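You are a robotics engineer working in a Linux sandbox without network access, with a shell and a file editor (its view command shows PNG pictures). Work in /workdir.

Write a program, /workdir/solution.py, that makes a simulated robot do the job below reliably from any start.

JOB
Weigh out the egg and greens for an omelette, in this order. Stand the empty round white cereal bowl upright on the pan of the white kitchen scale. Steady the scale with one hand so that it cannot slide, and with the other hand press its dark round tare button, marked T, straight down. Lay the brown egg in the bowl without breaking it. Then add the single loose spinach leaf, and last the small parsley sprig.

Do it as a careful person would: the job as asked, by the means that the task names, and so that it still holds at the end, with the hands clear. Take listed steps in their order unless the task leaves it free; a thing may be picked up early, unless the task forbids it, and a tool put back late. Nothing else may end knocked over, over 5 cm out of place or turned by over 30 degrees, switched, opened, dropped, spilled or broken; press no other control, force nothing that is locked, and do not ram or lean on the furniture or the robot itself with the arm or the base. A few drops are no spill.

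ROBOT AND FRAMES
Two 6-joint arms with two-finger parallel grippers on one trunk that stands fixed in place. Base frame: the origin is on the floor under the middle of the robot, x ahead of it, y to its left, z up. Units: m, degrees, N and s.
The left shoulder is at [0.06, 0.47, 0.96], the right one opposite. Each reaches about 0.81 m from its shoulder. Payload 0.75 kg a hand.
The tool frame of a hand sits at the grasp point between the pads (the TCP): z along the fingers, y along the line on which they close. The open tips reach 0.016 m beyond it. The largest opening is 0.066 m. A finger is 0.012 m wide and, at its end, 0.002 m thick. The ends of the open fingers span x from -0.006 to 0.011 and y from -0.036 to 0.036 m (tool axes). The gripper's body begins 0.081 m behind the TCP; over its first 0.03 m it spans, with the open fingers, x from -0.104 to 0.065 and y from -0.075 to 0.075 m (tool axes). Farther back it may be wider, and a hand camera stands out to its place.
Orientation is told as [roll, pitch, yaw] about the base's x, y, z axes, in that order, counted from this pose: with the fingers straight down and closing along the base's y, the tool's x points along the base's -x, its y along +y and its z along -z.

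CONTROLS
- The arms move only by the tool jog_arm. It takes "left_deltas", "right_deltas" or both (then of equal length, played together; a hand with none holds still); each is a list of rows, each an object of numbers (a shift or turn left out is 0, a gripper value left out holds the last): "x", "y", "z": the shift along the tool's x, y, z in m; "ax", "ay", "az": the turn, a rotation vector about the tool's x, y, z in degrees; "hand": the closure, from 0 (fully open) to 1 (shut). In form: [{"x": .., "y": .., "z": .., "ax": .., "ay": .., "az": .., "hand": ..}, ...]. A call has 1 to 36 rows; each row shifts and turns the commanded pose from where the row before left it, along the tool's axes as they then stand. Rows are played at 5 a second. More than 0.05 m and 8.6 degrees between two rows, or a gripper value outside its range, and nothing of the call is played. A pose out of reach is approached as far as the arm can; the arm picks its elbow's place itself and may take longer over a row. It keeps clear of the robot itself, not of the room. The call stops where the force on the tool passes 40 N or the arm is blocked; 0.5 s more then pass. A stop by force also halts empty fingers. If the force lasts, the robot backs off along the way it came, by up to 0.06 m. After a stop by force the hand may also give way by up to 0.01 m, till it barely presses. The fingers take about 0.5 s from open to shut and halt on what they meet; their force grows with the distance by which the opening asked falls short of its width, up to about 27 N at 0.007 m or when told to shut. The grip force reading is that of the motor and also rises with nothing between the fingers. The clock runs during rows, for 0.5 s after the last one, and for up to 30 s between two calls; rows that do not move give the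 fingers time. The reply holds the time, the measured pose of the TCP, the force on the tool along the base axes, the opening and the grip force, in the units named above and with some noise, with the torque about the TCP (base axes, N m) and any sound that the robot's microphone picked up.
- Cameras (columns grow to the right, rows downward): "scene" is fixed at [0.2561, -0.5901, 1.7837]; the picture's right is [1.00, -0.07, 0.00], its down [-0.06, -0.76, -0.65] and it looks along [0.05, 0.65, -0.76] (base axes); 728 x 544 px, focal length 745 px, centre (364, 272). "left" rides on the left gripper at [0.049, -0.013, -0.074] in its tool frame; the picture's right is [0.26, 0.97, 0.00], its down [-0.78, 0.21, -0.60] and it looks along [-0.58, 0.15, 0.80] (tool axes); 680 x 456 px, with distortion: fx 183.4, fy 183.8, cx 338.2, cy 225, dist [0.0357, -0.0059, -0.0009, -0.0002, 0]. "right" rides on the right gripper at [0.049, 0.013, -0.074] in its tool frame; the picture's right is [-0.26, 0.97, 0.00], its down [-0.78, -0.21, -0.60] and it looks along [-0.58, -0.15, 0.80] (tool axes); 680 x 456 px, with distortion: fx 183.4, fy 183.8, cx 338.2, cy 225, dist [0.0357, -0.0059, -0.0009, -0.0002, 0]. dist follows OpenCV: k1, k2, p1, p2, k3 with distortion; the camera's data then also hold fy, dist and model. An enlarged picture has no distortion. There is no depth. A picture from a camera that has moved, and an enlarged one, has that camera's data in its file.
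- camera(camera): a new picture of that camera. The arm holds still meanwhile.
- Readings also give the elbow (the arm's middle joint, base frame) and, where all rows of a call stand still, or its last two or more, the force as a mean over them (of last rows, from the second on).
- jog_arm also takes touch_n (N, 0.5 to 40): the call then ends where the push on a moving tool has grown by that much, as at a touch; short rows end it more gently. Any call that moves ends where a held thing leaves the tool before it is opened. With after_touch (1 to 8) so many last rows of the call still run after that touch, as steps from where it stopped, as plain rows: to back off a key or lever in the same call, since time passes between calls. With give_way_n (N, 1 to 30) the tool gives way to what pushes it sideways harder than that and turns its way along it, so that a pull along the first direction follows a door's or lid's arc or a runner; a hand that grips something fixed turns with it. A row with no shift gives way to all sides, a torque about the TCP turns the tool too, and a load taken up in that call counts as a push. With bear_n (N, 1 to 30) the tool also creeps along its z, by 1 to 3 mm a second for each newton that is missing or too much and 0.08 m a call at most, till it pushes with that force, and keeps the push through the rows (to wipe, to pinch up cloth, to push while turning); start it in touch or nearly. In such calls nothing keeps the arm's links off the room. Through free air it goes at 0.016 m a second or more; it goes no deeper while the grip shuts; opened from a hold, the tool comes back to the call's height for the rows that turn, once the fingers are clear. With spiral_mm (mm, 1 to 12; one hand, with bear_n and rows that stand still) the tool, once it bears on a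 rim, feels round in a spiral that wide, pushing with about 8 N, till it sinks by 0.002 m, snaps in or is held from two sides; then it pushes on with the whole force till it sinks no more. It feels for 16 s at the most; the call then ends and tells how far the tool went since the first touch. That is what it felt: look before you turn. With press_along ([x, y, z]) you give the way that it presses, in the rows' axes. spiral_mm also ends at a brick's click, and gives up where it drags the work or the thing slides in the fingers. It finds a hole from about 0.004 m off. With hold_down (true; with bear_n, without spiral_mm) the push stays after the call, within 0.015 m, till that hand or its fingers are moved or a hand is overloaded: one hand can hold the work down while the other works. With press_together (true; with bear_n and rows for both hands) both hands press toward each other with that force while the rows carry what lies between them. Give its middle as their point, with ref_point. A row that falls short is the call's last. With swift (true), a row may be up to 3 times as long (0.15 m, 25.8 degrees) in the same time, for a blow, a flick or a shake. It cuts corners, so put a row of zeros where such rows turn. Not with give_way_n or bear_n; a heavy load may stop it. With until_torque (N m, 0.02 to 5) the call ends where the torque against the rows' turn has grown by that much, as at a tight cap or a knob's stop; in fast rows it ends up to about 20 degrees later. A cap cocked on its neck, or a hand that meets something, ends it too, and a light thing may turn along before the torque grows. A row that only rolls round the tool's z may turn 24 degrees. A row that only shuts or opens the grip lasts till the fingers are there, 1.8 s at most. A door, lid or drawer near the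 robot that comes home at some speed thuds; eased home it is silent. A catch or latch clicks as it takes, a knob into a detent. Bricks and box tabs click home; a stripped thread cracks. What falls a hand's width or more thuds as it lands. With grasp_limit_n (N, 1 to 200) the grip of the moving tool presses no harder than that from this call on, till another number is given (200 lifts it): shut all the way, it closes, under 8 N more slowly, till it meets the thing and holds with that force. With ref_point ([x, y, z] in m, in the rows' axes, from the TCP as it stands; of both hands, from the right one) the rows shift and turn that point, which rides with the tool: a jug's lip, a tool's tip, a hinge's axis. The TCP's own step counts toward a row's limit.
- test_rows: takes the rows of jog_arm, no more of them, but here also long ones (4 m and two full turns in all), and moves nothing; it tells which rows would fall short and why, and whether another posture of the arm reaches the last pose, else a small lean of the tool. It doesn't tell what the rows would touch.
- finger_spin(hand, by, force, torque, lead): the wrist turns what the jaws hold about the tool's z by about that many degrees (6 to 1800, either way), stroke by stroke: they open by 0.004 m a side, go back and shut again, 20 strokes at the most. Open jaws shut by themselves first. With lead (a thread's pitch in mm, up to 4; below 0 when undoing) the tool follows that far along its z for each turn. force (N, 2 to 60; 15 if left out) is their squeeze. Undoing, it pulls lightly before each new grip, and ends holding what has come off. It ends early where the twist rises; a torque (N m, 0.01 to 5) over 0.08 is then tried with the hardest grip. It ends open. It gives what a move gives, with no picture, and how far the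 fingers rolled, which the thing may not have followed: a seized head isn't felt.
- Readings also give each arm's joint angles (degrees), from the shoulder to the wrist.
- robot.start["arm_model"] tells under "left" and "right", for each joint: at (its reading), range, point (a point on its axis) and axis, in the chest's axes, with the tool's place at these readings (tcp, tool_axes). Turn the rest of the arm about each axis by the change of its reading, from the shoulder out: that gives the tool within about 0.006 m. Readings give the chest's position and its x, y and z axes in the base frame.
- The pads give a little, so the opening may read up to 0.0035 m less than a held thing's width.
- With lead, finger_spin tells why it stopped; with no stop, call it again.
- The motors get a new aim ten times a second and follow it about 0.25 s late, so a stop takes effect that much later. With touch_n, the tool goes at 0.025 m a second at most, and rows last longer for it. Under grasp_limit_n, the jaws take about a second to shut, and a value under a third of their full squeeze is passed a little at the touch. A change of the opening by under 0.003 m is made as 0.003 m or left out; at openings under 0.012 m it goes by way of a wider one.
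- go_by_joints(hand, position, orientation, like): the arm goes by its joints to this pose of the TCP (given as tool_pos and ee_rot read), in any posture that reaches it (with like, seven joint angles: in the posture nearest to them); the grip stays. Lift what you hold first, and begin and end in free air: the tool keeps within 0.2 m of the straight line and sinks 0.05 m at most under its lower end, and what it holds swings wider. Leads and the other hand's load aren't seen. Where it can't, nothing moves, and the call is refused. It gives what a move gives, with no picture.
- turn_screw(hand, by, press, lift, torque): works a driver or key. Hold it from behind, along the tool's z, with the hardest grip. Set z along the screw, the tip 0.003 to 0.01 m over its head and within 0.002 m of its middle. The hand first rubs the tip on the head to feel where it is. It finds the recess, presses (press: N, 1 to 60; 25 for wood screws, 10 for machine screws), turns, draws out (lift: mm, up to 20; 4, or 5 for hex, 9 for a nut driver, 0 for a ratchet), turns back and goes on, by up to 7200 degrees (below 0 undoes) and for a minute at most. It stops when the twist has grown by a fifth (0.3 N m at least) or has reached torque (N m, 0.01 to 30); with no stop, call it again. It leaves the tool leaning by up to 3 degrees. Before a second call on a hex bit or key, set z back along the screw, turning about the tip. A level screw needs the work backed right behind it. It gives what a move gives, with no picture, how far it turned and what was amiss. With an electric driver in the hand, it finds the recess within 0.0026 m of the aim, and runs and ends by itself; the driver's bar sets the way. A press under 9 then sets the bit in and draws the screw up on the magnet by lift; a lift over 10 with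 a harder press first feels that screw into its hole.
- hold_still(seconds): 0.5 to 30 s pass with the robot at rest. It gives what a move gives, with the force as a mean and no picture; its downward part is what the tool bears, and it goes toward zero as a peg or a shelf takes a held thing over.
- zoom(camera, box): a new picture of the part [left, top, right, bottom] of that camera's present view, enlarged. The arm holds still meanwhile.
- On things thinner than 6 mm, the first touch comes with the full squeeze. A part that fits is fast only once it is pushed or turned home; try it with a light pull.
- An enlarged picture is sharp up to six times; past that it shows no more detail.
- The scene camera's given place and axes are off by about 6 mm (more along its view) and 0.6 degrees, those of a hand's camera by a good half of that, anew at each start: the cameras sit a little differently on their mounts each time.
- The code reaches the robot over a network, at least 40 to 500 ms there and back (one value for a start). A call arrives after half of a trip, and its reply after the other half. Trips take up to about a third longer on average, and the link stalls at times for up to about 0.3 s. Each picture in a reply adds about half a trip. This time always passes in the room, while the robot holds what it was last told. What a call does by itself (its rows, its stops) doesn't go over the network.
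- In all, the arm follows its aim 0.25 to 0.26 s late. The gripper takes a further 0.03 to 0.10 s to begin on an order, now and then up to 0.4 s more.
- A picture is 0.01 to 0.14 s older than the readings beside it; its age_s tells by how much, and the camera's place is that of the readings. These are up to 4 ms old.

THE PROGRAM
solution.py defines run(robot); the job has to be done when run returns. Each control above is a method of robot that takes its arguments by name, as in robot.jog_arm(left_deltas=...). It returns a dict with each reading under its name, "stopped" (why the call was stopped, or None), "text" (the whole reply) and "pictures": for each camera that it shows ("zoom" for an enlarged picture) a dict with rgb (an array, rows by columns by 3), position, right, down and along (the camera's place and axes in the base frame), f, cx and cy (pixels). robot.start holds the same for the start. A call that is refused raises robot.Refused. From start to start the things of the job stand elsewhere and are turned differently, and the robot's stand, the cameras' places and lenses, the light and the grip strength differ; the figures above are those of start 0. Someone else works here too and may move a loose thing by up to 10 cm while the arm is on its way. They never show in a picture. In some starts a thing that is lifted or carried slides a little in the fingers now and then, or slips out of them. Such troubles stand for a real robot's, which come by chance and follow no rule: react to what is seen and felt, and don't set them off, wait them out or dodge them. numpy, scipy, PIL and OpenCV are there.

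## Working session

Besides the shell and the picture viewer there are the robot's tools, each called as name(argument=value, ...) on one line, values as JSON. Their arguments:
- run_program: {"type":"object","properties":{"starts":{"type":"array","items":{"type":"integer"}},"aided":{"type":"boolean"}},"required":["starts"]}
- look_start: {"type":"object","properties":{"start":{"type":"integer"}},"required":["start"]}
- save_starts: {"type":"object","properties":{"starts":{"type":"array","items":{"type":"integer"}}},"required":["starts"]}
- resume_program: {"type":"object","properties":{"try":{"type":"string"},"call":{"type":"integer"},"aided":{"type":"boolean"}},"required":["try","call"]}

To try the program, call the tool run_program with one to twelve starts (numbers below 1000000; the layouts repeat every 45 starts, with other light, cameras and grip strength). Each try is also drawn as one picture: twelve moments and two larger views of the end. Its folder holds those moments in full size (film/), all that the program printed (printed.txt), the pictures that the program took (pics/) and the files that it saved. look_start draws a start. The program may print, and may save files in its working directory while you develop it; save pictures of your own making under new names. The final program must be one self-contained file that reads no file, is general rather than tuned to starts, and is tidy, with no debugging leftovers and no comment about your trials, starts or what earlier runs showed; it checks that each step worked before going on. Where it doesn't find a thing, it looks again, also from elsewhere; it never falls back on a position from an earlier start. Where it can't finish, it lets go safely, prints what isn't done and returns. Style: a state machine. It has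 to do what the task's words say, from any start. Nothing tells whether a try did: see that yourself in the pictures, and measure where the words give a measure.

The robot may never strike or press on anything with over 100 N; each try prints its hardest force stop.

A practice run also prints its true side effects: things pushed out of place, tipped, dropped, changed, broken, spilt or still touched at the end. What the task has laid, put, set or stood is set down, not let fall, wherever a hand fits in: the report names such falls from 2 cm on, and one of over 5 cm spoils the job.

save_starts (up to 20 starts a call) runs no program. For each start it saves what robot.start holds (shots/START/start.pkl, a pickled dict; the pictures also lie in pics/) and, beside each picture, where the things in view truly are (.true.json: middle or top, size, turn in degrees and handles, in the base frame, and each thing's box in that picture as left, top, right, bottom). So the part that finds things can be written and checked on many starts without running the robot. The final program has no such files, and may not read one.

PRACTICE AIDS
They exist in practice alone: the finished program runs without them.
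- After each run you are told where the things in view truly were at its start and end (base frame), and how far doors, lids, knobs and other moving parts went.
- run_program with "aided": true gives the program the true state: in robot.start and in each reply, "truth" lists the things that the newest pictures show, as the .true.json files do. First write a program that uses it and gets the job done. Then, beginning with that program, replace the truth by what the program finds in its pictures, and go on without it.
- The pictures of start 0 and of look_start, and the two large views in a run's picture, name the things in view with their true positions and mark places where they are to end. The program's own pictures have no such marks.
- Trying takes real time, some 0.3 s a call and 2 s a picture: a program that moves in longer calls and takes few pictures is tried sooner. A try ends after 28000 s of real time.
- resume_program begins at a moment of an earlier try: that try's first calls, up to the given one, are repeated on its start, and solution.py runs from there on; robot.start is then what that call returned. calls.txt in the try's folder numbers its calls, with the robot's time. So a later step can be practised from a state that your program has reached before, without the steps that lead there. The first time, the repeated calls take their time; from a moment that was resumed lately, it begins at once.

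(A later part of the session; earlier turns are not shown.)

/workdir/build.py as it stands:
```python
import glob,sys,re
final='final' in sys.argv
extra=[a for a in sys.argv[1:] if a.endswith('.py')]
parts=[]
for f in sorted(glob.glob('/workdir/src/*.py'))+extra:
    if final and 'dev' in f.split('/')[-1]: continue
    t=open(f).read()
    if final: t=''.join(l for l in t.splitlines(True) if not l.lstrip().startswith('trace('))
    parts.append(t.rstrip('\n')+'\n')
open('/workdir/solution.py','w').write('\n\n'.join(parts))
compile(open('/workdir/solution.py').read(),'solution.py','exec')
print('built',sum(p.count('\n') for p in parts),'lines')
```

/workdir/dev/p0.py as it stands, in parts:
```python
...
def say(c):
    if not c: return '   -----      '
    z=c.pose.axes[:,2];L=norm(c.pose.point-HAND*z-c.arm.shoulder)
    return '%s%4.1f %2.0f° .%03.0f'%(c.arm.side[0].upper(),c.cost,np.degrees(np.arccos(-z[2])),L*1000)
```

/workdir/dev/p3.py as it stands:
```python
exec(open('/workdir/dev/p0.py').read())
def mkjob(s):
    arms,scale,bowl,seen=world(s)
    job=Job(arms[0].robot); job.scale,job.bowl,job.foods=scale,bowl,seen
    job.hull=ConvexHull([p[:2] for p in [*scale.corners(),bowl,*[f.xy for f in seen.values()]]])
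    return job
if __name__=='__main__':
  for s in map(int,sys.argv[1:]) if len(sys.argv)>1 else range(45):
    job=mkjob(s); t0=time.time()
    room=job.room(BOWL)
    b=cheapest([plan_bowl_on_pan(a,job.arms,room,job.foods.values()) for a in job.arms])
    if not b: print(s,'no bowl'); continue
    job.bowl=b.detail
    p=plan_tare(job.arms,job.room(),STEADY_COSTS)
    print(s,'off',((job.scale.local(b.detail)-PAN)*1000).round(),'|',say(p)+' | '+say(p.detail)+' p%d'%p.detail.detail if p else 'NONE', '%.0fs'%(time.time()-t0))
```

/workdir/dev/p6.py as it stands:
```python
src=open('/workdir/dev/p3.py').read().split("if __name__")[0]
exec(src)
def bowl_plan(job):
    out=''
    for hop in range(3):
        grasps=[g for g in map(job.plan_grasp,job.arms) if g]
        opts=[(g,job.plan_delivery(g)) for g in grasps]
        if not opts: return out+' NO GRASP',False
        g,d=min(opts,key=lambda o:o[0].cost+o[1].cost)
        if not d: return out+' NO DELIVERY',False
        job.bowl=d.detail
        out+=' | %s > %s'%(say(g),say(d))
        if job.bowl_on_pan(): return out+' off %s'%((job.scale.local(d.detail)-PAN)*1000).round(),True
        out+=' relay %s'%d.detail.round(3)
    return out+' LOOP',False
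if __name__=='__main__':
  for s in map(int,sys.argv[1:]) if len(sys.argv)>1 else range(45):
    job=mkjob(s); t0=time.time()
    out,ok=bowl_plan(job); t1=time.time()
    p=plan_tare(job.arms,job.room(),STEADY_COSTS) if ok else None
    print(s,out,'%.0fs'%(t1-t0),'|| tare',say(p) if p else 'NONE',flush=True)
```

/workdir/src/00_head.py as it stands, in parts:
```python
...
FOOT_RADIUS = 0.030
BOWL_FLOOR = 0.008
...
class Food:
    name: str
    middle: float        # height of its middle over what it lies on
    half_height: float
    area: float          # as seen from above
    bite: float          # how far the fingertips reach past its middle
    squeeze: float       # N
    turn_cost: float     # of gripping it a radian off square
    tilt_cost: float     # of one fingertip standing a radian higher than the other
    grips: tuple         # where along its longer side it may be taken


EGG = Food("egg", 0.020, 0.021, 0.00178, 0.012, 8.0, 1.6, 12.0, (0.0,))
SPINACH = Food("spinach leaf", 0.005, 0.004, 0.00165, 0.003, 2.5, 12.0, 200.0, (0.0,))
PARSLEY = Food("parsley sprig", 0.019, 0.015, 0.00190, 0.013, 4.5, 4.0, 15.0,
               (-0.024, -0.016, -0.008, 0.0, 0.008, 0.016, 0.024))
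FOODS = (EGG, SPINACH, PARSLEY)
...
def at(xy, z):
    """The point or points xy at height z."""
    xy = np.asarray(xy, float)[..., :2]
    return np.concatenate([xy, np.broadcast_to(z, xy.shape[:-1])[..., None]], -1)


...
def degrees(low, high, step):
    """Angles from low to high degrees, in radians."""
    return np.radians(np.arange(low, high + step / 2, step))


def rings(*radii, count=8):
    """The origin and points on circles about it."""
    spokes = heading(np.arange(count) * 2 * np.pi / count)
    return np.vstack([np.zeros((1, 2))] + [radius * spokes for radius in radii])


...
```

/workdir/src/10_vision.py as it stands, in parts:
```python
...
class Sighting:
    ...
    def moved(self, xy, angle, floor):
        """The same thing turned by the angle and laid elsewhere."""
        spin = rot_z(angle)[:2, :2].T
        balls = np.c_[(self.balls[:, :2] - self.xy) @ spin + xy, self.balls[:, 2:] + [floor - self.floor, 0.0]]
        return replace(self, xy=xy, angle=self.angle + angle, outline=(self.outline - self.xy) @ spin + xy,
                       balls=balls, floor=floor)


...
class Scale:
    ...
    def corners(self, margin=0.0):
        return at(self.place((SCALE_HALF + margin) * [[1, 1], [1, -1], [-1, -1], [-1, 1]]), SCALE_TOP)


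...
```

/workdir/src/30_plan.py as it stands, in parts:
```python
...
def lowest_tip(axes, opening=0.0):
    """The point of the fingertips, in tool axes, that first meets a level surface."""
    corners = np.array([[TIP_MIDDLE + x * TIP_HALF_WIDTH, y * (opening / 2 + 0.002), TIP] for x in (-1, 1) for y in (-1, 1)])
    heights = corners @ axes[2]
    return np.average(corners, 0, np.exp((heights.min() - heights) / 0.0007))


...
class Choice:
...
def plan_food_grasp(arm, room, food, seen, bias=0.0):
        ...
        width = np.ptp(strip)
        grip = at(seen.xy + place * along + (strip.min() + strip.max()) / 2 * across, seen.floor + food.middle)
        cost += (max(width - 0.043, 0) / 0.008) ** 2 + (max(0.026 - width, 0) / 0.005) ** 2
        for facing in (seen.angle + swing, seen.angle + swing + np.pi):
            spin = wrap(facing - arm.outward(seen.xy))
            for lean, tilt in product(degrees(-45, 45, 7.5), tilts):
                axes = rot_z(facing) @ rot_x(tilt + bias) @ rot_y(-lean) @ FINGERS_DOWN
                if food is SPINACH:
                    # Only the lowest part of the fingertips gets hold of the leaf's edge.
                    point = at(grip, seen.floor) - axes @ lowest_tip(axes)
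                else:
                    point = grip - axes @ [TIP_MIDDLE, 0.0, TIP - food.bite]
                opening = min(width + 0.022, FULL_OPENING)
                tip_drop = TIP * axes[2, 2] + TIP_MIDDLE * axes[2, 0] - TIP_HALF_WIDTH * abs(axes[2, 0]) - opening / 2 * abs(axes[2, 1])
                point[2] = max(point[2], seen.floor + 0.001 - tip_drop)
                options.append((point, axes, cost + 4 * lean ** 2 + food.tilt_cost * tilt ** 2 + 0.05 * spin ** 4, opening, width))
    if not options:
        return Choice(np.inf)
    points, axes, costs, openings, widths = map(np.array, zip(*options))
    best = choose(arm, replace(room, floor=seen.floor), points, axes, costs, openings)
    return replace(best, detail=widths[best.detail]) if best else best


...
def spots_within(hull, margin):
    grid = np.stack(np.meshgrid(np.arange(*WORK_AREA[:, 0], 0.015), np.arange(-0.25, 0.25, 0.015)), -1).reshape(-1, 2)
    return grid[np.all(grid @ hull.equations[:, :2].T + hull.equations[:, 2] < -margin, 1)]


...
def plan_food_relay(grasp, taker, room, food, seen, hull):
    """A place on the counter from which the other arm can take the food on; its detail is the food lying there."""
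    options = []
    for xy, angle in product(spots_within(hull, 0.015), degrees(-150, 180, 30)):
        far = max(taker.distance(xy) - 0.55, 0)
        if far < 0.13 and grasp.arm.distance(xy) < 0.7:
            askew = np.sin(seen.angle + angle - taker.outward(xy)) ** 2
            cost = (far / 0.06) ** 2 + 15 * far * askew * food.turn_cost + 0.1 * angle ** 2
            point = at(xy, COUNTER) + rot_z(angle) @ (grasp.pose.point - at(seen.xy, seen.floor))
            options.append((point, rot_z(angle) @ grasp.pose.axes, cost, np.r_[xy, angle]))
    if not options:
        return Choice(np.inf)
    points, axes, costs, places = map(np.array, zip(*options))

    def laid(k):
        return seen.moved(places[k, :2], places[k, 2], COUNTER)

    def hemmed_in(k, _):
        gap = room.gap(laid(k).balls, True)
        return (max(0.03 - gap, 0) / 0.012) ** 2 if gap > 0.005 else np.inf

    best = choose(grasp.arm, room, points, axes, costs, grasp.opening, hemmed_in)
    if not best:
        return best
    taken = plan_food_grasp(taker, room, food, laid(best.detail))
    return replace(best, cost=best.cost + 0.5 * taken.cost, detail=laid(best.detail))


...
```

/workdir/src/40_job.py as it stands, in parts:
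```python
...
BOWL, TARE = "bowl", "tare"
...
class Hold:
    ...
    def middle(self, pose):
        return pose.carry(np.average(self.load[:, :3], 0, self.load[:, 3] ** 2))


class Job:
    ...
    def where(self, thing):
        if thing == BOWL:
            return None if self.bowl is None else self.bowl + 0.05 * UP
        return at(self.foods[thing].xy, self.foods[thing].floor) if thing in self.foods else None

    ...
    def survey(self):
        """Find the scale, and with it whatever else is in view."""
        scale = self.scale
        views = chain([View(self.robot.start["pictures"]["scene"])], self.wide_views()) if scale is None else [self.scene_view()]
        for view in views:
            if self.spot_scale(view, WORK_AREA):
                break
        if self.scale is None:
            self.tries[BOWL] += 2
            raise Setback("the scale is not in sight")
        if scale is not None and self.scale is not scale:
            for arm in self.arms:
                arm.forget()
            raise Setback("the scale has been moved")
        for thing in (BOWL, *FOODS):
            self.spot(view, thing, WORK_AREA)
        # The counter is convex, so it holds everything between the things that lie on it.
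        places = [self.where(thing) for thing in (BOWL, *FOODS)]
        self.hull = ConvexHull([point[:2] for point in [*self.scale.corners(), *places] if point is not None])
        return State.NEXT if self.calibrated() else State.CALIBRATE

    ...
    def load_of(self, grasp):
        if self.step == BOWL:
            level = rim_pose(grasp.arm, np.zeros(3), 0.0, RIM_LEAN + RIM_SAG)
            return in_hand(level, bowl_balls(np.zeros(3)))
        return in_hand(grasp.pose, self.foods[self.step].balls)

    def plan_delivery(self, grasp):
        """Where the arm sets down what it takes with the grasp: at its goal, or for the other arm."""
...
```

```bash
cd /workdir && python3 - <<'EOF'
p='src/00_head.py'; t=open(p).read()
t=t.replace('''    tilt_cost: float     # of one fingertip standing a radian higher than the other
''','''    lean_cost: float     # of the fingers leaning by a radian
    tilt_cost: float     # of one fingertip standing a radian higher than the other
''')
t=t.replace('8.0, 1.6, 12.0, (0.0,))','8.0, 1.6, 4.0, 12.0, (0.0,))').replace('2.5, 12.0, 200.0, (0.0,))','2.5, 12.0, 45.0, 200.0, (0.0,))').replace('4.5, 4.0, 15.0,\n','4.5, 4.0, 4.0, 15.0,\n')
open(p,'w').write(t)
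p='src/30_plan.py'; t=open(p).read()
old='''                options.append((point, axes, cost + 4 * lean ** 2 + food.tilt_cost * tilt ** 2 + 0.05 * spin ** 4, opening, width))
'''
new='''                awkward = min(food.lean_cost * lean ** 2, 12 + 4 * lean ** 2) + food.tilt_cost * tilt ** 2 + 0.05 * spin ** 4
                options.append((point, axes, cost + awkward, opening, width))
'''
assert old in t; t=t.replace(old,new)
old='''                    # Only the lowest part of the fingertips gets hold of the leaf's edge.
                    point = at(grip, seen.floor) - axes @ lowest_tip(axes)
'''
new='''                    # Only the lowest part of the fingertips gets hold of the leaf's edge.
                    point = at(grip, seen.floor) - axes @ lowest_tip(axes) - 0.006 * at(axes[:, 2], 0.0)
'''
assert old in t; t=t.replace(old,new)
old='''            cost = (far / 0.06) ** 2 + 15 * far * askew * food.turn_cost + 0.1 * angle ** 2
'''
new='''            cost = food.lean_cost * (far / 0.15) ** 2 + 15 * far * askew * food.turn_cost + 0.1 * angle ** 2
'''
assert old in t; t=t.replace(old,new)
t=t.replace("product(spots_within(hull, 0.015), degrees(-150, 180, 30))","product(spots_within(hull, 0.022), degrees(-150, 180, 30))")
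t=t.replace("return replace(best, cost=best.cost + 0.5 * taken.cost, detail=laid(best.detail))","return replace(best, cost=0.5 * best.cost + taken.cost, detail=laid(best.detail))")
open(p,'w').write(t)
p='src/40_job.py'; t=open(p).read()
old='''        places = [self.where(thing) for thing in (BOWL, *FOODS)]
        self.hull = ConvexHull([point[:2] for point in [*self.scale.corners(), *places] if point is not None])
'''
new='''        covered = [self.scale.corners()[:, :2]] + [seen.outline for seen in self.foods.values()]
        if self.bowl is not None:
            covered.append(self.bowl[:2] + rings(FOOT_RADIUS))
        self.hull = ConvexHull(np.vstack(covered))
'''
assert old in t; t=t.replace(old,new)
open(p,'w').write(t)
p='dev/p3.py'; t=open(p).read()
t=t.replace("job.hull=ConvexHull([p[:2] for p in [*scale.corners(),bowl,*[f.xy for f in seen.values()]]])","job.hull=ConvexHull(np.vstack([scale.corners()[:,:2],bowl[:2]+rings(FOOT_RADIUS)]+[f.outline for f in seen.values()]))")
open(p,'w').write(t)
EOF
python3 build.py
cat > dev/p7.py <<'EOF'
exec(open('/workdir/dev/p6.py').read().split("if __name__=='__main__':\n  for")[0])
def food_plan(job,food):
    job.step=food; out=''
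    for hop in range(3):
        grasps=[g for g in map(job.plan_grasp,job.arms) if g]
        opts=[(g,job.plan_delivery(g)) for g in grasps]
        if not opts: return out+' NO GRASP',False
        g,d=min(opts,key=lambda o:o[0].cost+o[1].cost)
        if not d: return out+' NO DELIVERY',False
        out+=' %s>%s'%(say(g),say(d))
        if not isinstance(d.detail,Sighting):
            job.foods[food]=job.foods[food].moved(Hold(g,job.load_of(g)).middle(d.pose)[:2],0.0,job.bowl[2]+BOWL_FLOOR)
            return out,True
        job.foods[food]=d.detail; out+=' relay%s'%d.detail.xy.round(3)
    return out+' LOOP',False
if __name__=='__main__':
  for s in map(int,sys.argv[1:]):
    job=mkjob(s); bowl_plan(job); res=[]
    for f in FOODS:
        t0=time.time(); out,ok=food_plan(job,f); res.append(out+(' %.0fs'%(time.time()-t0) if time.time()-t0>8 else ''))
    print(s,' |'.join(res),flush=True)
EOF
(for i in 0 1; do python3 dev/p7.py $(seq $i 2 44) > /tmp/p7_$i.txt 2>&1 & done; wait; cat /tmp/p7_?.txt | sort -n | sed 's/  */ /g')
```

```text
built 1882 lines
0 R 0.3 0° .511>R 9.0 0° .555 relay[ 0.32 -0.01] L 0.4 8° .553>L 2.3 6° .558 | R 0.0 0° .487>R16.9 0° .552 relay[ 0.32 -0.01] L 0.4 0° .569>L10.5 18° .504 | L 0.0 0° .315>L 8.3 12° .528
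1 R 0.0 0° .527>R 5.3 24° .585 | R 0.1 0° .366>R11.5 24° .573 | L 0.0 0° .459>L 9.1 24° .570
2 R 3.9 32° .403>R 2.9 24° .562 | R 0.0 0° .329>R 9.7 18° .560 | L 0.0 0° .479>L 8.7 36° .570
3 R 0.1 0° .547>R 5.3 24° .575 | R 0.0 0° .418>R 9.8 18° .576 | L 0.2 0° .532>L 8.2 24° .582
4 R 1.8 8° .508>R 5.9 24° .566 | R 0.0 0° .407>R 9.9 24° .552 | L 0.0 0° .361>L 9.3 18° .570
5 R 2.4 0° .454>R 4.2 12° .561 | R 0.1 0° .382>R10.5 18° .528 | R 2.4 31° .569>R 6.3 12° .563
6 L 4.1 25° .577>L 1.0 6° .562 | R 0.1 0° .445>R14.8 0° .544 relay[0.28 0.01] L 0.1 0° .538>L 8.8 6° .540 | L 0.4 0° .309>L 6.1 36° .454
7 R 0.7 8° .506>R 3.4 18° .563 | R 0.1 0° .420>R11.4 18° .552 | L 0.2 0° .436>L 9.2 18° .554
8 R 0.3 8° .543>R 2.6 12° .569 | R 0.0 0° .337>R10.3 6° .571 | R 0.1 0° .542>R 7.0 18° .539
9 R 1.8 8° .496>R 4.4 24° .567 | R 0.1 0° .514>R 9.3 18° .563 | R 0.6 11° .567>R 8.0 18° .570
10 R 0.0 0° .321>R 2.4 12° .571 | R 0.0 0° .466>R10.4 18° .537 | R 1.7 38° .563>R 7.2 24° .566
11 R 0.8 11° .560>R 4.4 18° .572 | R 0.0 0° .427>R10.4 18° .560 | L 0.0 0° .408>L 8.6 30° .559
12 R 3.2 8° .561>R20.0 8° .556 relay[ 0.36 -0.01] L 3.4 15° .551>L 8.0 24° .582 | R 0.0 0° .466>R17.6 0° .573 relay[ 0.36 -0.01] L 0.9 8° .570>L10.4 24° .560 | L 0.0 0° .499>L 8.3 24° .573
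13 R 0.3 0° .397>R 2.6 12° .570 | R 2.9 0° .496>R10.7 18° .537 | L 0.1 0° .373>L11.9 30° .578
14 R 1.0 0° .480>R 5.7 24° .579 | R 0.0 0° .518>R10.0 18° .578 | L 0.0 0° .422>L 9.6 36° .555
15 R 0.1 0° .531>R 4.4 24° .563 | R 0.0 0° .433>R 9.7 18° .562 | R 3.4 34° .576>R 8.5 36° .546
16 R 1.4 8° .563>R12.5 8° .553 relay[0.34 0.01] L 1.6 0° .565>L 4.9 18° .574 | R 0.1 0° .405>R15.8 0° .554 relay[ 0.32 -0.01] L 0.2 0° .571>L 9.7 12° .573 | L 0.0 0° .446>L 7.2 18° .556
17 R 2.0 11° .567>R 7.9 24° .581 | R 0.1 0° .537>R11.0 18° .578 | L 0.0 0° .382>L 9.0 6° .556
18 R 2.0 0° .412>R13.3 0° .522 relay[ 0.3 -0.04] L 2.1 8° .568>L 5.1 24° .559 | R 0.0 0° .402>R14.8 0° .533 relay[ 0.3 -0.03] L 0.6 0° .577>L 7.3 18° .556 | L 0.1 0° .518>L 5.7 24° .545
19 R 0.6 8° .442>R 2.4 6° .558 | R 0.1 0° .392>R10.1 6° .541 | R 0.2 0° .493>R 7.3 6° .545
20 R 0.5 0° .390>R 2.3 0° .550 | R 0.0 0° .313>R 9.8 6° .517 | R 0.1 0° .555>R 8.5 6° .521
21 R 0.9 0° .515>R 5.7 18° .584 | R 0.2 0° .421>R 9.7 18° .564 | L 0.4 0° .435>L10.1 24° .562
22 R 0.7 0° .477>R 5.0 24° .571 | R 0.0 0° .460>R 9.4 18° .569 | R 0.0 0° .547>R 7.1 24° .550
23 R 0.0 0° .431>R 1.8 0° .562 | R 0.0 0° .389>R11.2 18° .489 | R 2.6 38° .567>R 6.1 12° .543
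24 R 0.0 0° .514>R 8.7 0° .556 relay[0.26 0.02] L 0.2 0° .520>L 2.6 12° .574 | R 0.0 0° .399>R14.5 24° .589 | L 0.1 0° .335>L 8.4 12° .574
25 R 0.8 0° .483>R 4.7 24° .557 | R 0.1 0° .421>R 9.2 18° .556 | R 2.7 45° .568>R 6.0 18° .564
26 R 0.0 0° .491>R 4.7 24° .574 | R 0.0 0° .398>R 9.8 18° .572 | R 0.4 15° .563>R 7.9 18° .580
27 R 1.8 0° .478>R13.4 0° .563 relay[ 0.34 -0.01] L 2.0 8° .565>L 5.6 24° .574 | R 0.0 0° .489>R16.3 0° .560 relay[ 0.34 -0.01] L 0.7 0° .577>L 9.7 18° .572 | L 0.0 0° .398>L 7.4 18° .575
28 R 0.8 0° .497>R 3.5 12° .570 | R 0.2 0° .433>R10.7 18° .537 | R 0.9 23° .563>R 8.9 24° .562
29 R 0.4 0° .468>R 3.9 18° .567 | R 0.0 0° .459>R 8.1 6° .576 | R 8.3 47° .577>R 4.4 18° .564
30 R 0.0 0° .386>R 2.4 12° .565 | R 0.1 0° .334>R 9.4 6° .574 | R 0.2 8° .564>R 8.6 24° .515
31 R 0.0 0° .426>R 4.0 18° .581 | R 0.2 0° .489>R10.9 18° .568 | R 0.1 8° .561>R 9.5 24° .552
32 R 3.4 0° .435>R 3.6 6° .552 | R 0.1 0° .337>R10.7 18° .501 | R 0.2 0° .485>R 8.7 12° .527
33 R 0.0 0° .529>R10.6 0° .555 relay[ 0.32 -0.01] L 0.2 8° .562>L 4.3 18° .582 | R 0.0 0° .407>R15.6 36° .574 | L 0.1 0° .440>L 9.0 24° .552
34 R 0.1 8° .544>R 9.8 8° .559 relay[0.32 0.02] L 0.2 0° .546>L 3.6 18° .572 | R 0.0 0° .440>R15.3 36° .569 | L 0.0 0° .414>L 7.9 24° .540
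35 R 0.0 0° .518>R 1.8 6° .540 | R 0.0 0° .454>R10.2 6° .539 | R 2.6 38° .574>R 4.9 6° .553
36 R 0.9 15° .563>R 6.8 24° .588 | R 0.0 0° .456>R10.1 24° .574 | R 0.2 0° .559>R 8.7 30° .558
37 R 2.0 0° .516>R 4.5 18° .571 | R 0.0 0° .409>R 9.8 18° .553 | L 0.0 0° .346>L11.9 42° .575
38 R 0.8 0° .494>R 3.1 0° .528 | R 0.1 0° .377>R10.3 18° .458 | L 0.2 0° .470>L 8.5 30° .578
39 R 0.6 8° .518>R13.2 30° .589 | R 0.0 0° .498>R 9.9 30° .578 | L 0.0 0° .396>L13.0 0° .569 relay[0.35 0.01] R 0.1 8° .559>R 7.1 30° .574
40 R 0.1 0° .509>R 2.8 12° .575 | R 0.0 0° .406>R10.7 18° .542 | R 0.8 17° .565>R 8.8 24° .563
41 R 0.0 0° .556>R 4.5 24° .579 | R 0.0 0° .397>R10.9 18° .579 | R 0.5 11° .566>R 8.9 24° .564
42 R 0.3 0° .553>R10.3 0° .555 relay[0.29 0.01] L 0.4 0° .544>L 3.8 18° .573 | R 0.1 0° .420>R15.8 0° .554 relay[ 0.32 -0.01] L 0.2 0° .570>L 9.5 18° .550 | L 0.1 0° .348>L 7.7 18° .570
43 R 4.2 0° .550>R 5.8 24° .566 | R 0.0 0° .374>R 9.2 18° .563 | R 3.3 31° .565>R 5.0 24° .558
44 R 0.3 0° .546>R 5.5 24° .578 | R 0.0 0° .458>R10.0 24° .564 | L 0.2 0° .377>L 9.4 18° .579
```

run_program(starts=[25,32,12,34,35,36,37,38,39,40,41,42], aided=true)

```text
start 25: the program ran to its end; ended at 303 s after 186 calls; force stops 0; side effects: none; picture: runs/025_start25/film.png
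truly, at the start (base frame, m): cereal bowl middle [0.469, 0.254, 0.934], turned 89.0 degrees; kitchen scale pan top [0.523, -0.072, 0.918], turned -176.0 degrees; kitchen scale middle [0.522, -0.054, 0.909], turned -176.0 degrees; kitchen scale tare button middle [0.461, 0.028, 0.919], slid to -0.0 (shut 0.0, open 0.002); egg middle [0.482, -0.309, 0.919], turned 10.0 degrees; spinach leaf middle [0.333, -0.195, 0.904], turned 130.0 degrees; parsley sprig middle [0.323, 0.177, 0.921], turned 172.0 degrees
truly, at the end (base frame, m): cereal bowl middle [0.52, -0.073, 0.952], turned 38.0 degrees; kitchen scale pan top [0.523, -0.072, 0.918], turned -176.0 degrees; kitchen scale middle [0.522, -0.054, 0.909], turned -176.0 degrees; kitchen scale tare button middle [0.461, 0.028, 0.919], slid to -0.0 (shut 0.0, open 0.002); egg middle [0.526, -0.074, 0.945], turned -36.0 degrees; spinach leaf middle [0.503, -0.089, 0.955], turned 61.0 degrees; parsley sprig middle [0.487, -0.094, 0.971], turned -118.0 degrees; china garlic spoon middle [0.635, 0.595, 0.916], turned -59.0 degrees
truly, parts that move: kitchen scale tare button slides from 0 (shut) to 2 (open) mm: -0 at the start, -0 to 2 on the way, -0 at the end; top right island drawer slides from 0 (shut) to 475 (open) mm: 0 at the start, 0 to 0 on the way, 0 at the end; dial turns from 0 (shut) to 355 (open) degrees: 0 at the start, 0 to 0 on the way, 0 at the end; second right island drawer slides from 0 (shut) to 475 (open) mm: 0 at the start, 0 to 0 on the way, 0 at the end
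All done.

start 32: the program ran to its end; ended at 260 s after 173 calls; force stops 0; side effects: none; picture: runs/025_start32/film.png
truly, at the start (base frame, m): cereal bowl middle [0.337, 0.166, 0.934], turned 162.0 degrees; kitchen scale pan top [0.48, -0.134, 0.918], turned -175.0 degrees; kitchen scale middle [0.478, -0.116, 0.909], turned -175.0 degrees; kitchen scale tare button middle [0.416, -0.035, 0.919], slid to -0.0 (shut 0.0, open 0.002); egg middle [0.391, -0.247, 0.919], turned -79.0 degrees; spinach leaf middle [0.286, -0.285, 0.904], turned 107.0 degrees; parsley sprig middle [0.266, -0.048, 0.921], turned 105.0 degrees; china garlic spoon middle [0.585, 0.545, 0.916], turned -59.0 degrees; china salt spoon middle [0.636, 0.569, 0.916], turned -57.0 degrees; mushroom slice middle [0.659, 0.636, 0.955], turned -180.0 degrees; mushroom slice middle [0.667, 0.634, 0.962], turned -27.0 degrees; mushroom slice middle [0.654, 0.648, 0.948], turned 162.0 degrees; square dinner plate middle [0.659, 0.352, 0.914], turned -83.0 degrees
truly, at the end (base frame, m): cereal bowl middle [0.487, -0.132, 0.952], turned 128.0 degrees; kitchen scale pan top [0.48, -0.134, 0.918], turned -175.0 degrees; kitchen scale middle [0.478, -0.116, 0.909], turned -175.0 degrees; kitchen scale tare button middle [0.416, -0.035, 0.919], slid to -0.0 (shut 0.0, open 0.002); egg middle [0.483, -0.135, 0.945], turned -57.0 degrees; spinach leaf middle [0.496, -0.161, 0.941], turned 15.0 degrees; parsley sprig middle [0.482, -0.109, 0.989], turned -138.0 degrees; china garlic spoon middle [0.585, 0.545, 0.916], turned -59.0 degrees; china salt spoon middle [0.636, 0.569, 0.916], turned -57.0 degrees; mushroom slice middle [0.659, 0.636, 0.955], turned -180.0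 degrees; mushroom slice middle [0.667, 0.634, 0.962], turned -27.0 degrees; mushroom slice middle [0.654, 0.648, 0.948], turned 162.0 degrees; square dinner plate middle [0.659, 0.352, 0.914], turned -83.0 degrees; mushroom slice middle [0.658, 0.669, 0.953], turned -144.0 degrees; mushroom slice middle [0.684, 0.629, 0.952], turned -15.0 degrees; mushroom slice middle [0.666, 0.674, 0.959], turned 174.0 degrees
truly, parts that move: kitchen scale tare button slides from 0 (shut) to 2 (open) mm: -0 at the start, -0 to 2 on the way, -0 at the end; dial turns from 0 (shut) to 355 (open) degrees: 0 at the start, 0 to 0 on the way, 0 at the end; top right island drawer slides from 0 (shut) to 475 (open) mm: 0 at the start, 0 to 0 on the way, 0 at the end
All done.

start 12: the program ran to its end; ended at 348 s after 212 calls; force stops 0; side effects: none; picture: runs/025_start12/film.png
truly, at the start (base frame, m): cereal bowl middle [0.426, 0.329, 0.934], turned 23.0 degrees; kitchen scale pan top [0.564, 0.067, 0.918], turned -91.0 degrees; kitchen scale middle [0.546, 0.067, 0.909], turned -91.0 degrees; kitchen scale tare button middle [0.459, 0.013, 0.919], slid to -0.0 (shut 0.0, open 0.002); egg middle [0.504, -0.144, 0.919], turned -146.0 degrees; spinach leaf middle [0.361, -0.159, 0.904], turned 55.0 degrees; parsley sprig middle [0.37, 0.102, 0.921], turned -112.0 degrees
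truly, at the end (base frame, m): cereal bowl middle [0.561, 0.082, 0.952], turned 9.0 degrees; kitchen scale pan top [0.564, 0.067, 0.918], turned -91.0 degrees; kitchen scale middle [0.546, 0.067, 0.909], turned -91.0 degrees; kitchen scale tare button middle [0.459, 0.013, 0.919], slid to -0.0 (shut 0.0, open 0.002); egg middle [0.56, 0.081, 0.945], turned -134.0 degrees; spinach leaf middle [0.563, 0.105, 0.947], turned -18.0 degrees; parsley sprig middle [0.527, 0.07, 0.975], turned -123.0 degrees
truly, parts that move: kitchen scale tare button slides from 0 (shut) to 2 (open) mm: -0 at the start, -0 to 2 on the way, -0 at the end; top right island drawer slides from 0 (shut) to 475 (open) mm: 0 at the start, 0 to 0 on the way, 0 at the end; dial turns from 0 (shut) to 355 (open) degrees: 0 at the start, 0 to 0 on the way, 0 at the end; second right island drawer slides from 0 (shut) to 475 (open) mm: 0 at the start, 0 to 0 on the way, 0 at the end
All done.

start 34: the program ran to its end; ended at 374 s after 233 calls; force stops 0; side effects: none; picture: runs/025_start34/film.png
truly, at the start (base frame, m): cereal bowl middle [0.437, 0.317, 0.934], turned -90.0 degrees; kitchen scale pan top [0.498, 0.041, 0.918], turned 98.0 degrees; kitchen scale middle [0.516, 0.043, 0.909], turned 98.0 degrees; kitchen scale tare button middle [0.594, 0.109, 0.919], slid to -0.0 (shut 0.0, open 0.002); egg middle [0.551, -0.239, 0.919], turned 110.0 degrees; spinach leaf middle [0.325, -0.164, 0.904], turned 6.0 degrees; parsley sprig middle [0.33, 0.174, 0.921], turned -72.0 degrees
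truly, at the end (base frame, m): cereal bowl middle [0.498, 0.042, 0.952], turned -115.0 degrees; kitchen scale pan top [0.498, 0.041, 0.918], turned 98.0 degrees; kitchen scale middle [0.516, 0.043, 0.909], turned 98.0 degrees; kitchen scale tare button middle [0.594, 0.109, 0.919], slid to -0.0 (shut 0.0, open 0.002); egg middle [0.506, 0.033, 0.945], turned 52.0 degrees; spinach leaf middle [0.478, 0.052, 0.955], turned -42.0 degrees; parsley sprig middle [0.519, 0.052, 0.978], turned -120.0 degrees
truly, parts that move: kitchen scale tare button slides from 0 (shut) to 2 (open) mm: -0 at the start, -0 to 2 on the way, -0 at the end; top right island drawer slides from 0 (shut) to 475 (open) mm: 0 at the start, 0 to 0 on the way, 0 at the end; dial turns from 0 (shut) to 355 (open) degrees: 0 at the start, 0 to 0 on the way, 0 at the end; second right island drawer slides from 0 (shut) to 475 (open) mm: 0 at the start, 0 to 0 on the way, 0 at the end; third right island drawer slides from 0 (shut) to 475 (open) mm: 0 at the start, 0 to 0 on the way, 0 at the end
While adding the spinach leaf: the left arm was stopped in row 1 (left hand): the held thing left the tool.
While adding the spinach leaf: the left arm was stopped in row 1 (left hand): the held thing left the tool.
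All done.

start 35: the program ran to its end; ended at 246 s after 156 calls; force stops 0; side effects: none; picture: runs/025_start35/film.png
truly, at the start (base frame, m): cereal bowl middle [0.43, 0.2, 0.934], turned -90.0 degrees; kitchen scale pan top [0.341, -0.028, 0.918], turned 94.0 degrees; kitchen scale middle [0.359, -0.027, 0.909], turned 94.0 degrees; kitchen scale tare button middle [0.44, 0.035, 0.919], slid to -0.0 (shut 0.0, open 0.002); egg middle [0.504, -0.264, 0.919], turned 80.0 degrees; spinach leaf middle [0.381, -0.199, 0.904], turned 54.0 degrees; parsley sprig middle [0.282, 0.182, 0.921], turned 121.0 degrees; top right island drawer middle [0.477, 0.02, 0.779], slid to 0.0 (shut 0.0, open 0.475)
truly, at the end (base frame, m): cereal bowl middle [0.346, -0.034, 0.952], turned -118.0 degrees; kitchen scale pan top [0.341, -0.028, 0.918], turned 95.0 degrees; kitchen scale middle [0.359, -0.027, 0.909], turned 95.0 degrees; kitchen scale tare button middle [0.44, 0.035, 0.919], slid to -0.0 (shut 0.0, open 0.002); egg middle [0.344, -0.043, 0.945], turned 140.0 degrees; spinach leaf middle [0.343, -0.013, 0.954], turned 122.0 degrees; parsley sprig middle [0.362, -0.026, 0.976], turned -138.0 degrees; china garlic spoon middle [0.585, 0.645, 0.916], turned -59.0 degrees; square dinner plate middle [0.659, 0.453, 0.914], turned -83.0 degrees; china salt spoon middle [0.635, 0.669, 0.916], turned -57.0 degrees
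truly, parts that move: kitchen scale tare button slides from 0 (shut) to 2 (open) mm: -0 at the start, -0 to 2 on the way, -0 at the end; top right island drawer slides from 0 (shut) to 475 (open) mm: 0 at the start, 0 to 0 on the way, 0 at the end; dial turns from 0 (shut) to 355 (open) degrees: 0 at the start, 0 to 0 on the way, 0 at the end; second right island drawer slides from 0 (shut) to 475 (open) mm: 0 at the start, 0 to 0 on the way, 0 at the end; third right island drawer slides from 0 (shut) to 475 (open) mm: 0 at the start, 0 to 0 on the way, 0 at the end
While standing the bowl on the scale: the fingers did not get hold of it.
While adding the spinach leaf: the right arm was stopped in row 1 (right hand): the held thing left the tool.
All done.

start 36: the program ran to its end; ended at 323 s after 203 calls; force stops 0; side effects: none; picture: runs/025_start36/film.png
truly, at the start (base frame, m): cereal bowl middle [0.49, 0.176, 0.934], turned 103.0 degrees; kitchen scale pan top [0.606, -0.13, 0.918], turned -102.0 degrees; kitchen scale middle [0.588, -0.126, 0.909], turned -102.0 degrees; kitchen scale tare button middle [0.492, -0.162, 0.919], slid to -0.0 (shut 0.0, open 0.002); egg middle [0.586, -0.251, 0.919], turned -172.0 degrees; spinach leaf middle [0.456, -0.322, 0.904], turned -43.0 degrees; parsley sprig middle [0.373, -0.014, 0.921], turned 74.0 degrees
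truly, at the end (base frame, m): cereal bowl middle [0.604, -0.131, 0.952], turned 34.0 degrees; kitchen scale middle [0.588, -0.126, 0.909], turned -102.0 degrees; kitchen scale tare button middle [0.492, -0.162, 0.919], slid to -0.0 (shut 0.0, open 0.002); egg middle [0.605, -0.128, 0.945], turned 131.0 degrees; spinach leaf middle [0.615, -0.159, 0.94], turned 25.0 degrees; parsley sprig middle [0.613, -0.135, 0.959], turned 169.0 degrees; china garlic spoon middle [0.685, 0.545, 0.916], turned -59.0 degrees
truly, parts that move: kitchen scale tare button slides from 0 (shut) to 2 (open) mm: -0 at the start, -0 to 2 on the way, -0 at the end; top right island drawer slides from 0 (shut) to 475 (open) mm: 0 at the start, 0 to 0 on the way, 0 at the end; dial turns from 0 (shut) to 355 (open) degrees: 0 at the start, 0 to 0 on the way, 0 at the end; second right island drawer slides from 0 (shut) to 475 (open) mm: 0 at the start, 0 to 0 on the way, 0 at the end; third right island drawer slides from 0 (shut) to 475 (open) mm: 0 at the start, 0 to 0 on the way, 0 at the end
All done.

start 37: the program ran to its end; ended at 251 s after 172 calls; force stops 0; side effects: none; picture: runs/025_start37/film.png
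truly, at the start (base frame, m): cereal bowl middle [0.419, 0.251, 0.934], turned 94.0 degrees; kitchen scale pan top [0.476, -0.044, 0.918], turned -90.0 degrees; kitchen scale middle [0.458, -0.044, 0.909], turned -90.0 degrees; kitchen scale tare button middle [0.372, -0.099, 0.919], slid to -0.0 (shut 0.0, open 0.002); egg middle [0.47, -0.216, 0.919], turned -116.0 degrees; spinach leaf middle [0.257, -0.156, 0.904], turned 132.0 degrees; parsley sprig middle [0.27, 0.266, 0.921], turned 72.0 degrees
truly, at the end (base frame, m): cereal bowl middle [0.48, -0.05, 0.952], turned 80.0 degrees; kitchen scale pan top [0.476, -0.044, 0.918], turned -90.0 degrees; kitchen scale middle [0.458, -0.044, 0.909], turned -90.0 degrees; kitchen scale tare button middle [0.372, -0.099, 0.919], slid to -0.0 (shut 0.0, open 0.002); egg middle [0.482, -0.05, 0.945], turned -49.0 degrees; spinach leaf middle [0.451, -0.055, 0.951], turned 108.0 degrees; parsley sprig middle [0.471, -0.061, 0.962], turned 94.0 degrees; china garlic spoon middle [0.585, 0.645, 0.916], turned -59.0 degrees; square dinner plate middle [0.659, 0.453, 0.914], turned -83.0 degrees; china salt spoon middle [0.635, 0.669, 0.916], turned -57.0 degrees
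truly, parts that move: kitchen scale tare button slides from 0 (shut) to 2 (open) mm: -0 at the start, -0 to 2 on the way, -0 at the end; top right island drawer slides from 0 (shut) to 475 (open) mm: 0 at the start, 0 to 0 on the way, 0 at the end; second right island drawer slides from 0 (shut) to 475 (open) mm: 0 at the start, 0 to 0 on the way, 0 at the end; dial turns from 0 (shut) to 355 (open) degrees: 0 at the start, 0 to 0 on the way, 0 at the end; third right island drawer slides from 0 (shut) to 475 (open) mm: 0 at the start, 0 to 0 on the way, 0 at the end
All done.

start 38: the program ran to its end; ended at 318 s after 208 calls; force stops 0; side effects: none; picture: runs/025_start38/film.png
truly, at the start (base frame, m): cereal bowl middle [0.474, 0.174, 0.934], turned 176.0 degrees; kitchen scale pan top [0.383, -0.102, 0.918], turned 180.0 degrees; kitchen scale middle [0.383, -0.084, 0.909], turned 180.0 degrees; kitchen scale tare button middle [0.328, 0.002, 0.919], slid to -0.0 (shut 0.0, open 0.002); egg middle [0.496, -0.306, 0.919], turned 132.0 degrees; spinach leaf middle [0.368, -0.314, 0.904], turned -82.0 degrees; parsley sprig middle [0.337, 0.107, 0.921], turned -74.0 degrees
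truly, at the end (base frame, m): cereal bowl middle [0.385, -0.109, 0.952], turned 150.0 degrees; kitchen scale pan top [0.383, -0.102, 0.918], turned -180.0 degrees; kitchen scale middle [0.383, -0.084, 0.909], turned -180.0 degrees; kitchen scale tare button middle [0.328, 0.002, 0.919], slid to -0.0 (shut 0.0, open 0.002); egg middle [0.386, -0.11, 0.945], turned 135.0 degrees; spinach leaf middle [0.366, -0.128, 0.961], turned -117.0 degrees; parsley sprig middle [0.414, -0.118, 0.971], turned -92.0 degrees; china garlic spoon middle [0.635, 0.595, 0.916], turned -59.0 degrees
truly, parts that move: kitchen scale tare button slides from 0 (shut) to 2 (open) mm: -0 at the start, -0 to 2 on the way, -0 at the end; top right island drawer slides from 0 (shut) to 475 (open) mm: 0 at the start, 0 to 0 on the way, 0 at the end; second right island drawer slides from 0 (shut) to 475 (open) mm: 0 at the start, 0 to 0 on the way, 0 at the end
While taring the scale: the scale does not show zero.
While adding the spinach leaf: the right arm was stopped in row 6 (right hand): the held thing left the tool.
All done.

start 39: the program ran to its end; ended at 391 s after 206 calls; force stops 2, the hardest at 40 N; side effects: none; picture: runs/025_start39/film.png
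truly, at the start (base frame, m): cereal bowl middle [0.48, 0.25, 0.934], turned -90.0 degrees; kitchen scale pan top [0.548, -0.032, 0.918], turned -91.0 degrees; kitchen scale middle [0.53, -0.031, 0.909], turned -91.0 degrees; kitchen scale tare button middle [0.443, -0.084, 0.919], slid to -0.0 (shut 0.0, open 0.002); egg middle [0.463, -0.16, 0.919], turned -74.0 degrees; spinach leaf middle [0.346, -0.103, 0.904], turned 42.0 degrees; parsley sprig middle [0.332, 0.259, 0.921], turned 83.0 degrees; top right island drawer middle [0.527, 0.07, 0.779], slid to 0.0 (shut 0.0, open 0.475)
truly, at the end (base frame, m): cereal bowl middle [0.542, -0.03, 0.952], turned -128.0 degrees; kitchen scale pan top [0.548, -0.032, 0.918], turned -91.0 degrees; kitchen scale middle [0.53, -0.031, 0.909], turned -91.0 degrees; kitchen scale tare button middle [0.443, -0.084, 0.919], slid to -0.0 (shut 0.0, open 0.002); egg middle [0.561, -0.018, 0.947], turned 84.0 degrees; spinach leaf middle [0.545, -0.048, 0.943], turned 13.0 degrees; parsley sprig middle [0.526, -0.043, 0.969], turned 104.0 degrees
truly, parts that move: kitchen scale tare button slides from 0 (shut) to 2 (open) mm: -0 at the start, -0 to 2 on the way, -0 at the end; top right island drawer slides from 0 (shut) to 475 (open) mm: 0 at the start, 0 to 0 on the way, 0 at the end; second right island drawer slides from 0 (shut) to 475 (open) mm: 0 at the start, 0 to 0 on the way, 0 at the end; dial turns from 0 (shut) to 355 (open) degrees: 0 at the start, 0 to 0 on the way, 0 at the end
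While laying the egg in the bowl: the right arm was stopped in row 5 (right hand): the force on the tool passed its limit at 40 N (the readings are from after the stop).
While adding the parsley sprig: the left arm was stopped in row 4 (left hand): the held thing left the tool.
While adding the parsley sprig: it slipped from the fingers.
While adding the parsley sprig: the left arm was stopped in row 4 (left hand): the force on the tool passed its limit at 40 N (the readings are from after the stop).
All done.

start 40: the program ran to its end; ended at 303 s after 173 calls; force stops 0; side effects: none; picture: runs/025_start40/film.png
truly, at the start (base frame, m): cereal bowl middle [0.43, 0.2, 0.934], turned -90.0 degrees; kitchen scale pan top [0.457, -0.043, 0.918], turned 177.0 degrees; kitchen scale middle [0.458, -0.025, 0.909], turned 177.0 degrees; kitchen scale tare button middle [0.407, 0.064, 0.919], slid to -0.0 (shut 0.0, open 0.002); egg middle [0.439, -0.176, 0.919], turned -174.0 degrees; spinach leaf middle [0.312, -0.194, 0.904], turned -143.0 degrees; parsley sprig middle [0.269, 0.106, 0.921], turned 66.0 degrees; top right island drawer middle [0.477, 0.02, 0.779], slid to 0.0 (shut 0.0, open 0.475)
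truly, at the end (base frame, m): cereal bowl middle [0.464, -0.048, 0.952], turned -103.0 degrees; kitchen scale pan top [0.457, -0.043, 0.918], turned 177.0 degrees; kitchen scale middle [0.458, -0.025, 0.909], turned 177.0 degrees; kitchen scale tare button middle [0.407, 0.064, 0.919], slid to -0.0 (shut 0.0, open 0.002); egg middle [0.471, -0.045, 0.945], turned 133.0 degrees; spinach leaf middle [0.444, -0.032, 0.938], turned -135.0 degrees; parsley sprig middle [0.269, 0.106, 0.921], turned 66.0 degrees; china garlic spoon middle [0.585, 0.645, 0.916], turned -59.0 degrees; square dinner plate middle [0.659, 0.452, 0.914], turned -83.0 degrees; china salt spoon middle [0.636, 0.669, 0.916], turned -57.0 degrees
truly, parts that move: kitchen scale tare button slides from 0 (shut) to 2 (open) mm: -0 at the start, -0 to 2 on the way, -0 at the end; top right island drawer slides from 0 (shut) to 475 (open) mm: 0 at the start, 0 to 0 on the way, 0 at the end; dial turns from 0 (shut) to 355 (open) degrees: 0 at the start, 0 to 0 on the way, 0 at the end
While adding the spinach leaf: it is not in sight.
While adding the spinach leaf: it is not in sight.
While adding the spinach leaf: it is not in sight.
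Not done: adding the spinach leaf; adding the parsley sprig.

start 41: the program ran to its end; ended at 326 s after 161 calls; force stops 0; side effects: none; picture: runs/025_start41/film.png
truly, at the start (base frame, m): cereal bowl middle [0.32, 0.293, 0.934], turned -173.0 degrees; kitchen scale pan top [0.466, 0.016, 0.918], turned 78.0 degrees; kitchen scale middle [0.484, 0.012, 0.909], turned 78.0 degrees; kitchen scale tare button middle [0.58, 0.048, 0.919], slid to -0.0 (shut 0.0, open 0.002); egg middle [0.526, -0.206, 0.919], turned 168.0 degrees; spinach leaf middle [0.271, -0.178, 0.904], turned 117.0 degrees; parsley sprig middle [0.273, 0.038, 0.921], turned -77.0 degrees; top right island drawer middle [0.477, 0.02, 0.779], slid to 0.0 (shut 0.0, open 0.475)
truly, at the end (base frame, m): cereal bowl middle [0.458, 0.008, 0.952], turned 170.0 degrees; kitchen scale pan top [0.466, 0.016, 0.918], turned 78.0 degrees; kitchen scale middle [0.484, 0.012, 0.909], turned 78.0 degrees; kitchen scale tare button middle [0.58, 0.048, 0.919], slid to -0.0 (shut 0.0, open 0.002); egg middle [0.464, 0.026, 0.945], turned 104.0 degrees; spinach leaf middle [0.466, -0.006, 0.943], turned 32.0 degrees; parsley sprig middle [0.452, -0.017, 0.967], turned -66.0 degrees; china garlic spoon middle [0.585, 0.645, 0.916], turned -59.0 degrees; square dinner plate middle [0.659, 0.453, 0.914], turned -83.0 degrees; china salt spoon middle [0.635, 0.669, 0.916], turned -57.0 degrees
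truly, parts that move: kitchen scale tare button slides from 0 (shut) to 2 (open) mm: -0 at the start, -0 to 2 on the way, -0 at the end; top right island drawer slides from 0 (shut) to 475 (open) mm: 0 at the start, 0 to 0 on the way, 0 at the end; dial turns from 0 (shut) to 355 (open) degrees: 0 at the start, 0 to 0 on the way, 0 at the end; second right island drawer slides from 0 (shut) to 475 (open) mm: 0 at the start, 0 to 0 on the way, 0 at the end
All done.

start 42: the program ran to its end; ended at 353 s after 220 calls; force stops 0; side effects: none; picture: runs/025_start42/film.png
truly, at the start (base frame, m): cereal bowl middle [0.43, 0.25, 0.934], turned -90.0 degrees; kitchen scale pan top [0.511, 0.067, 0.918], turned -86.0 degrees; kitchen scale middle [0.493, 0.066, 0.909], turned -86.0 degrees; kitchen scale tare button middle [0.412, 0.004, 0.919], slid to -0.0 (shut 0.0, open 0.002); egg middle [0.519, -0.212, 0.919], turned 102.0 degrees; spinach leaf middle [0.316, -0.177, 0.904], turned -75.0 degrees; parsley sprig middle [0.274, 0.235, 0.921], turned 9.0 degrees; top right island drawer middle [0.477, 0.07, 0.779], slid to 0.0 (shut 0.0, open 0.475)
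truly, at the end (base frame, m): cereal bowl middle [0.507, 0.07, 0.952], turned -101.0 degrees; kitchen scale pan top [0.511, 0.067, 0.918], turned -85.0 degrees; kitchen scale middle [0.493, 0.066, 0.909], turned -85.0 degrees; kitchen scale tare button middle [0.412, 0.004, 0.919], slid to -0.0 (shut 0.0, open 0.002); egg middle [0.5, 0.056, 0.945], turned 75.0 degrees; spinach leaf middle [0.492, 0.09, 0.948], turned -43.0 degrees; parsley sprig middle [0.515, 0.066, 0.966], turned -168.0 degrees; square dinner plate middle [0.659, 0.503, 0.914], turned -83.0 degrees
truly, parts that move: kitchen scale tare button slides from 0 (shut) to 2 (open) mm: -0 at the start, -0 to 2 on the way, -0 at the end; top right island drawer slides from 0 (shut) to 475 (open) mm: 0 at the start, 0 to 0 on the way, 0 at the end; dial turns from 0 (shut) to 355 (open) degrees: 0 at the start, 0 to 0 on the way, 0 at the end; second right island drawer slides from 0 (shut) to 475 (open) mm: 0 at the start, 0 to 0 on the way, 0 at the end
All done.
```

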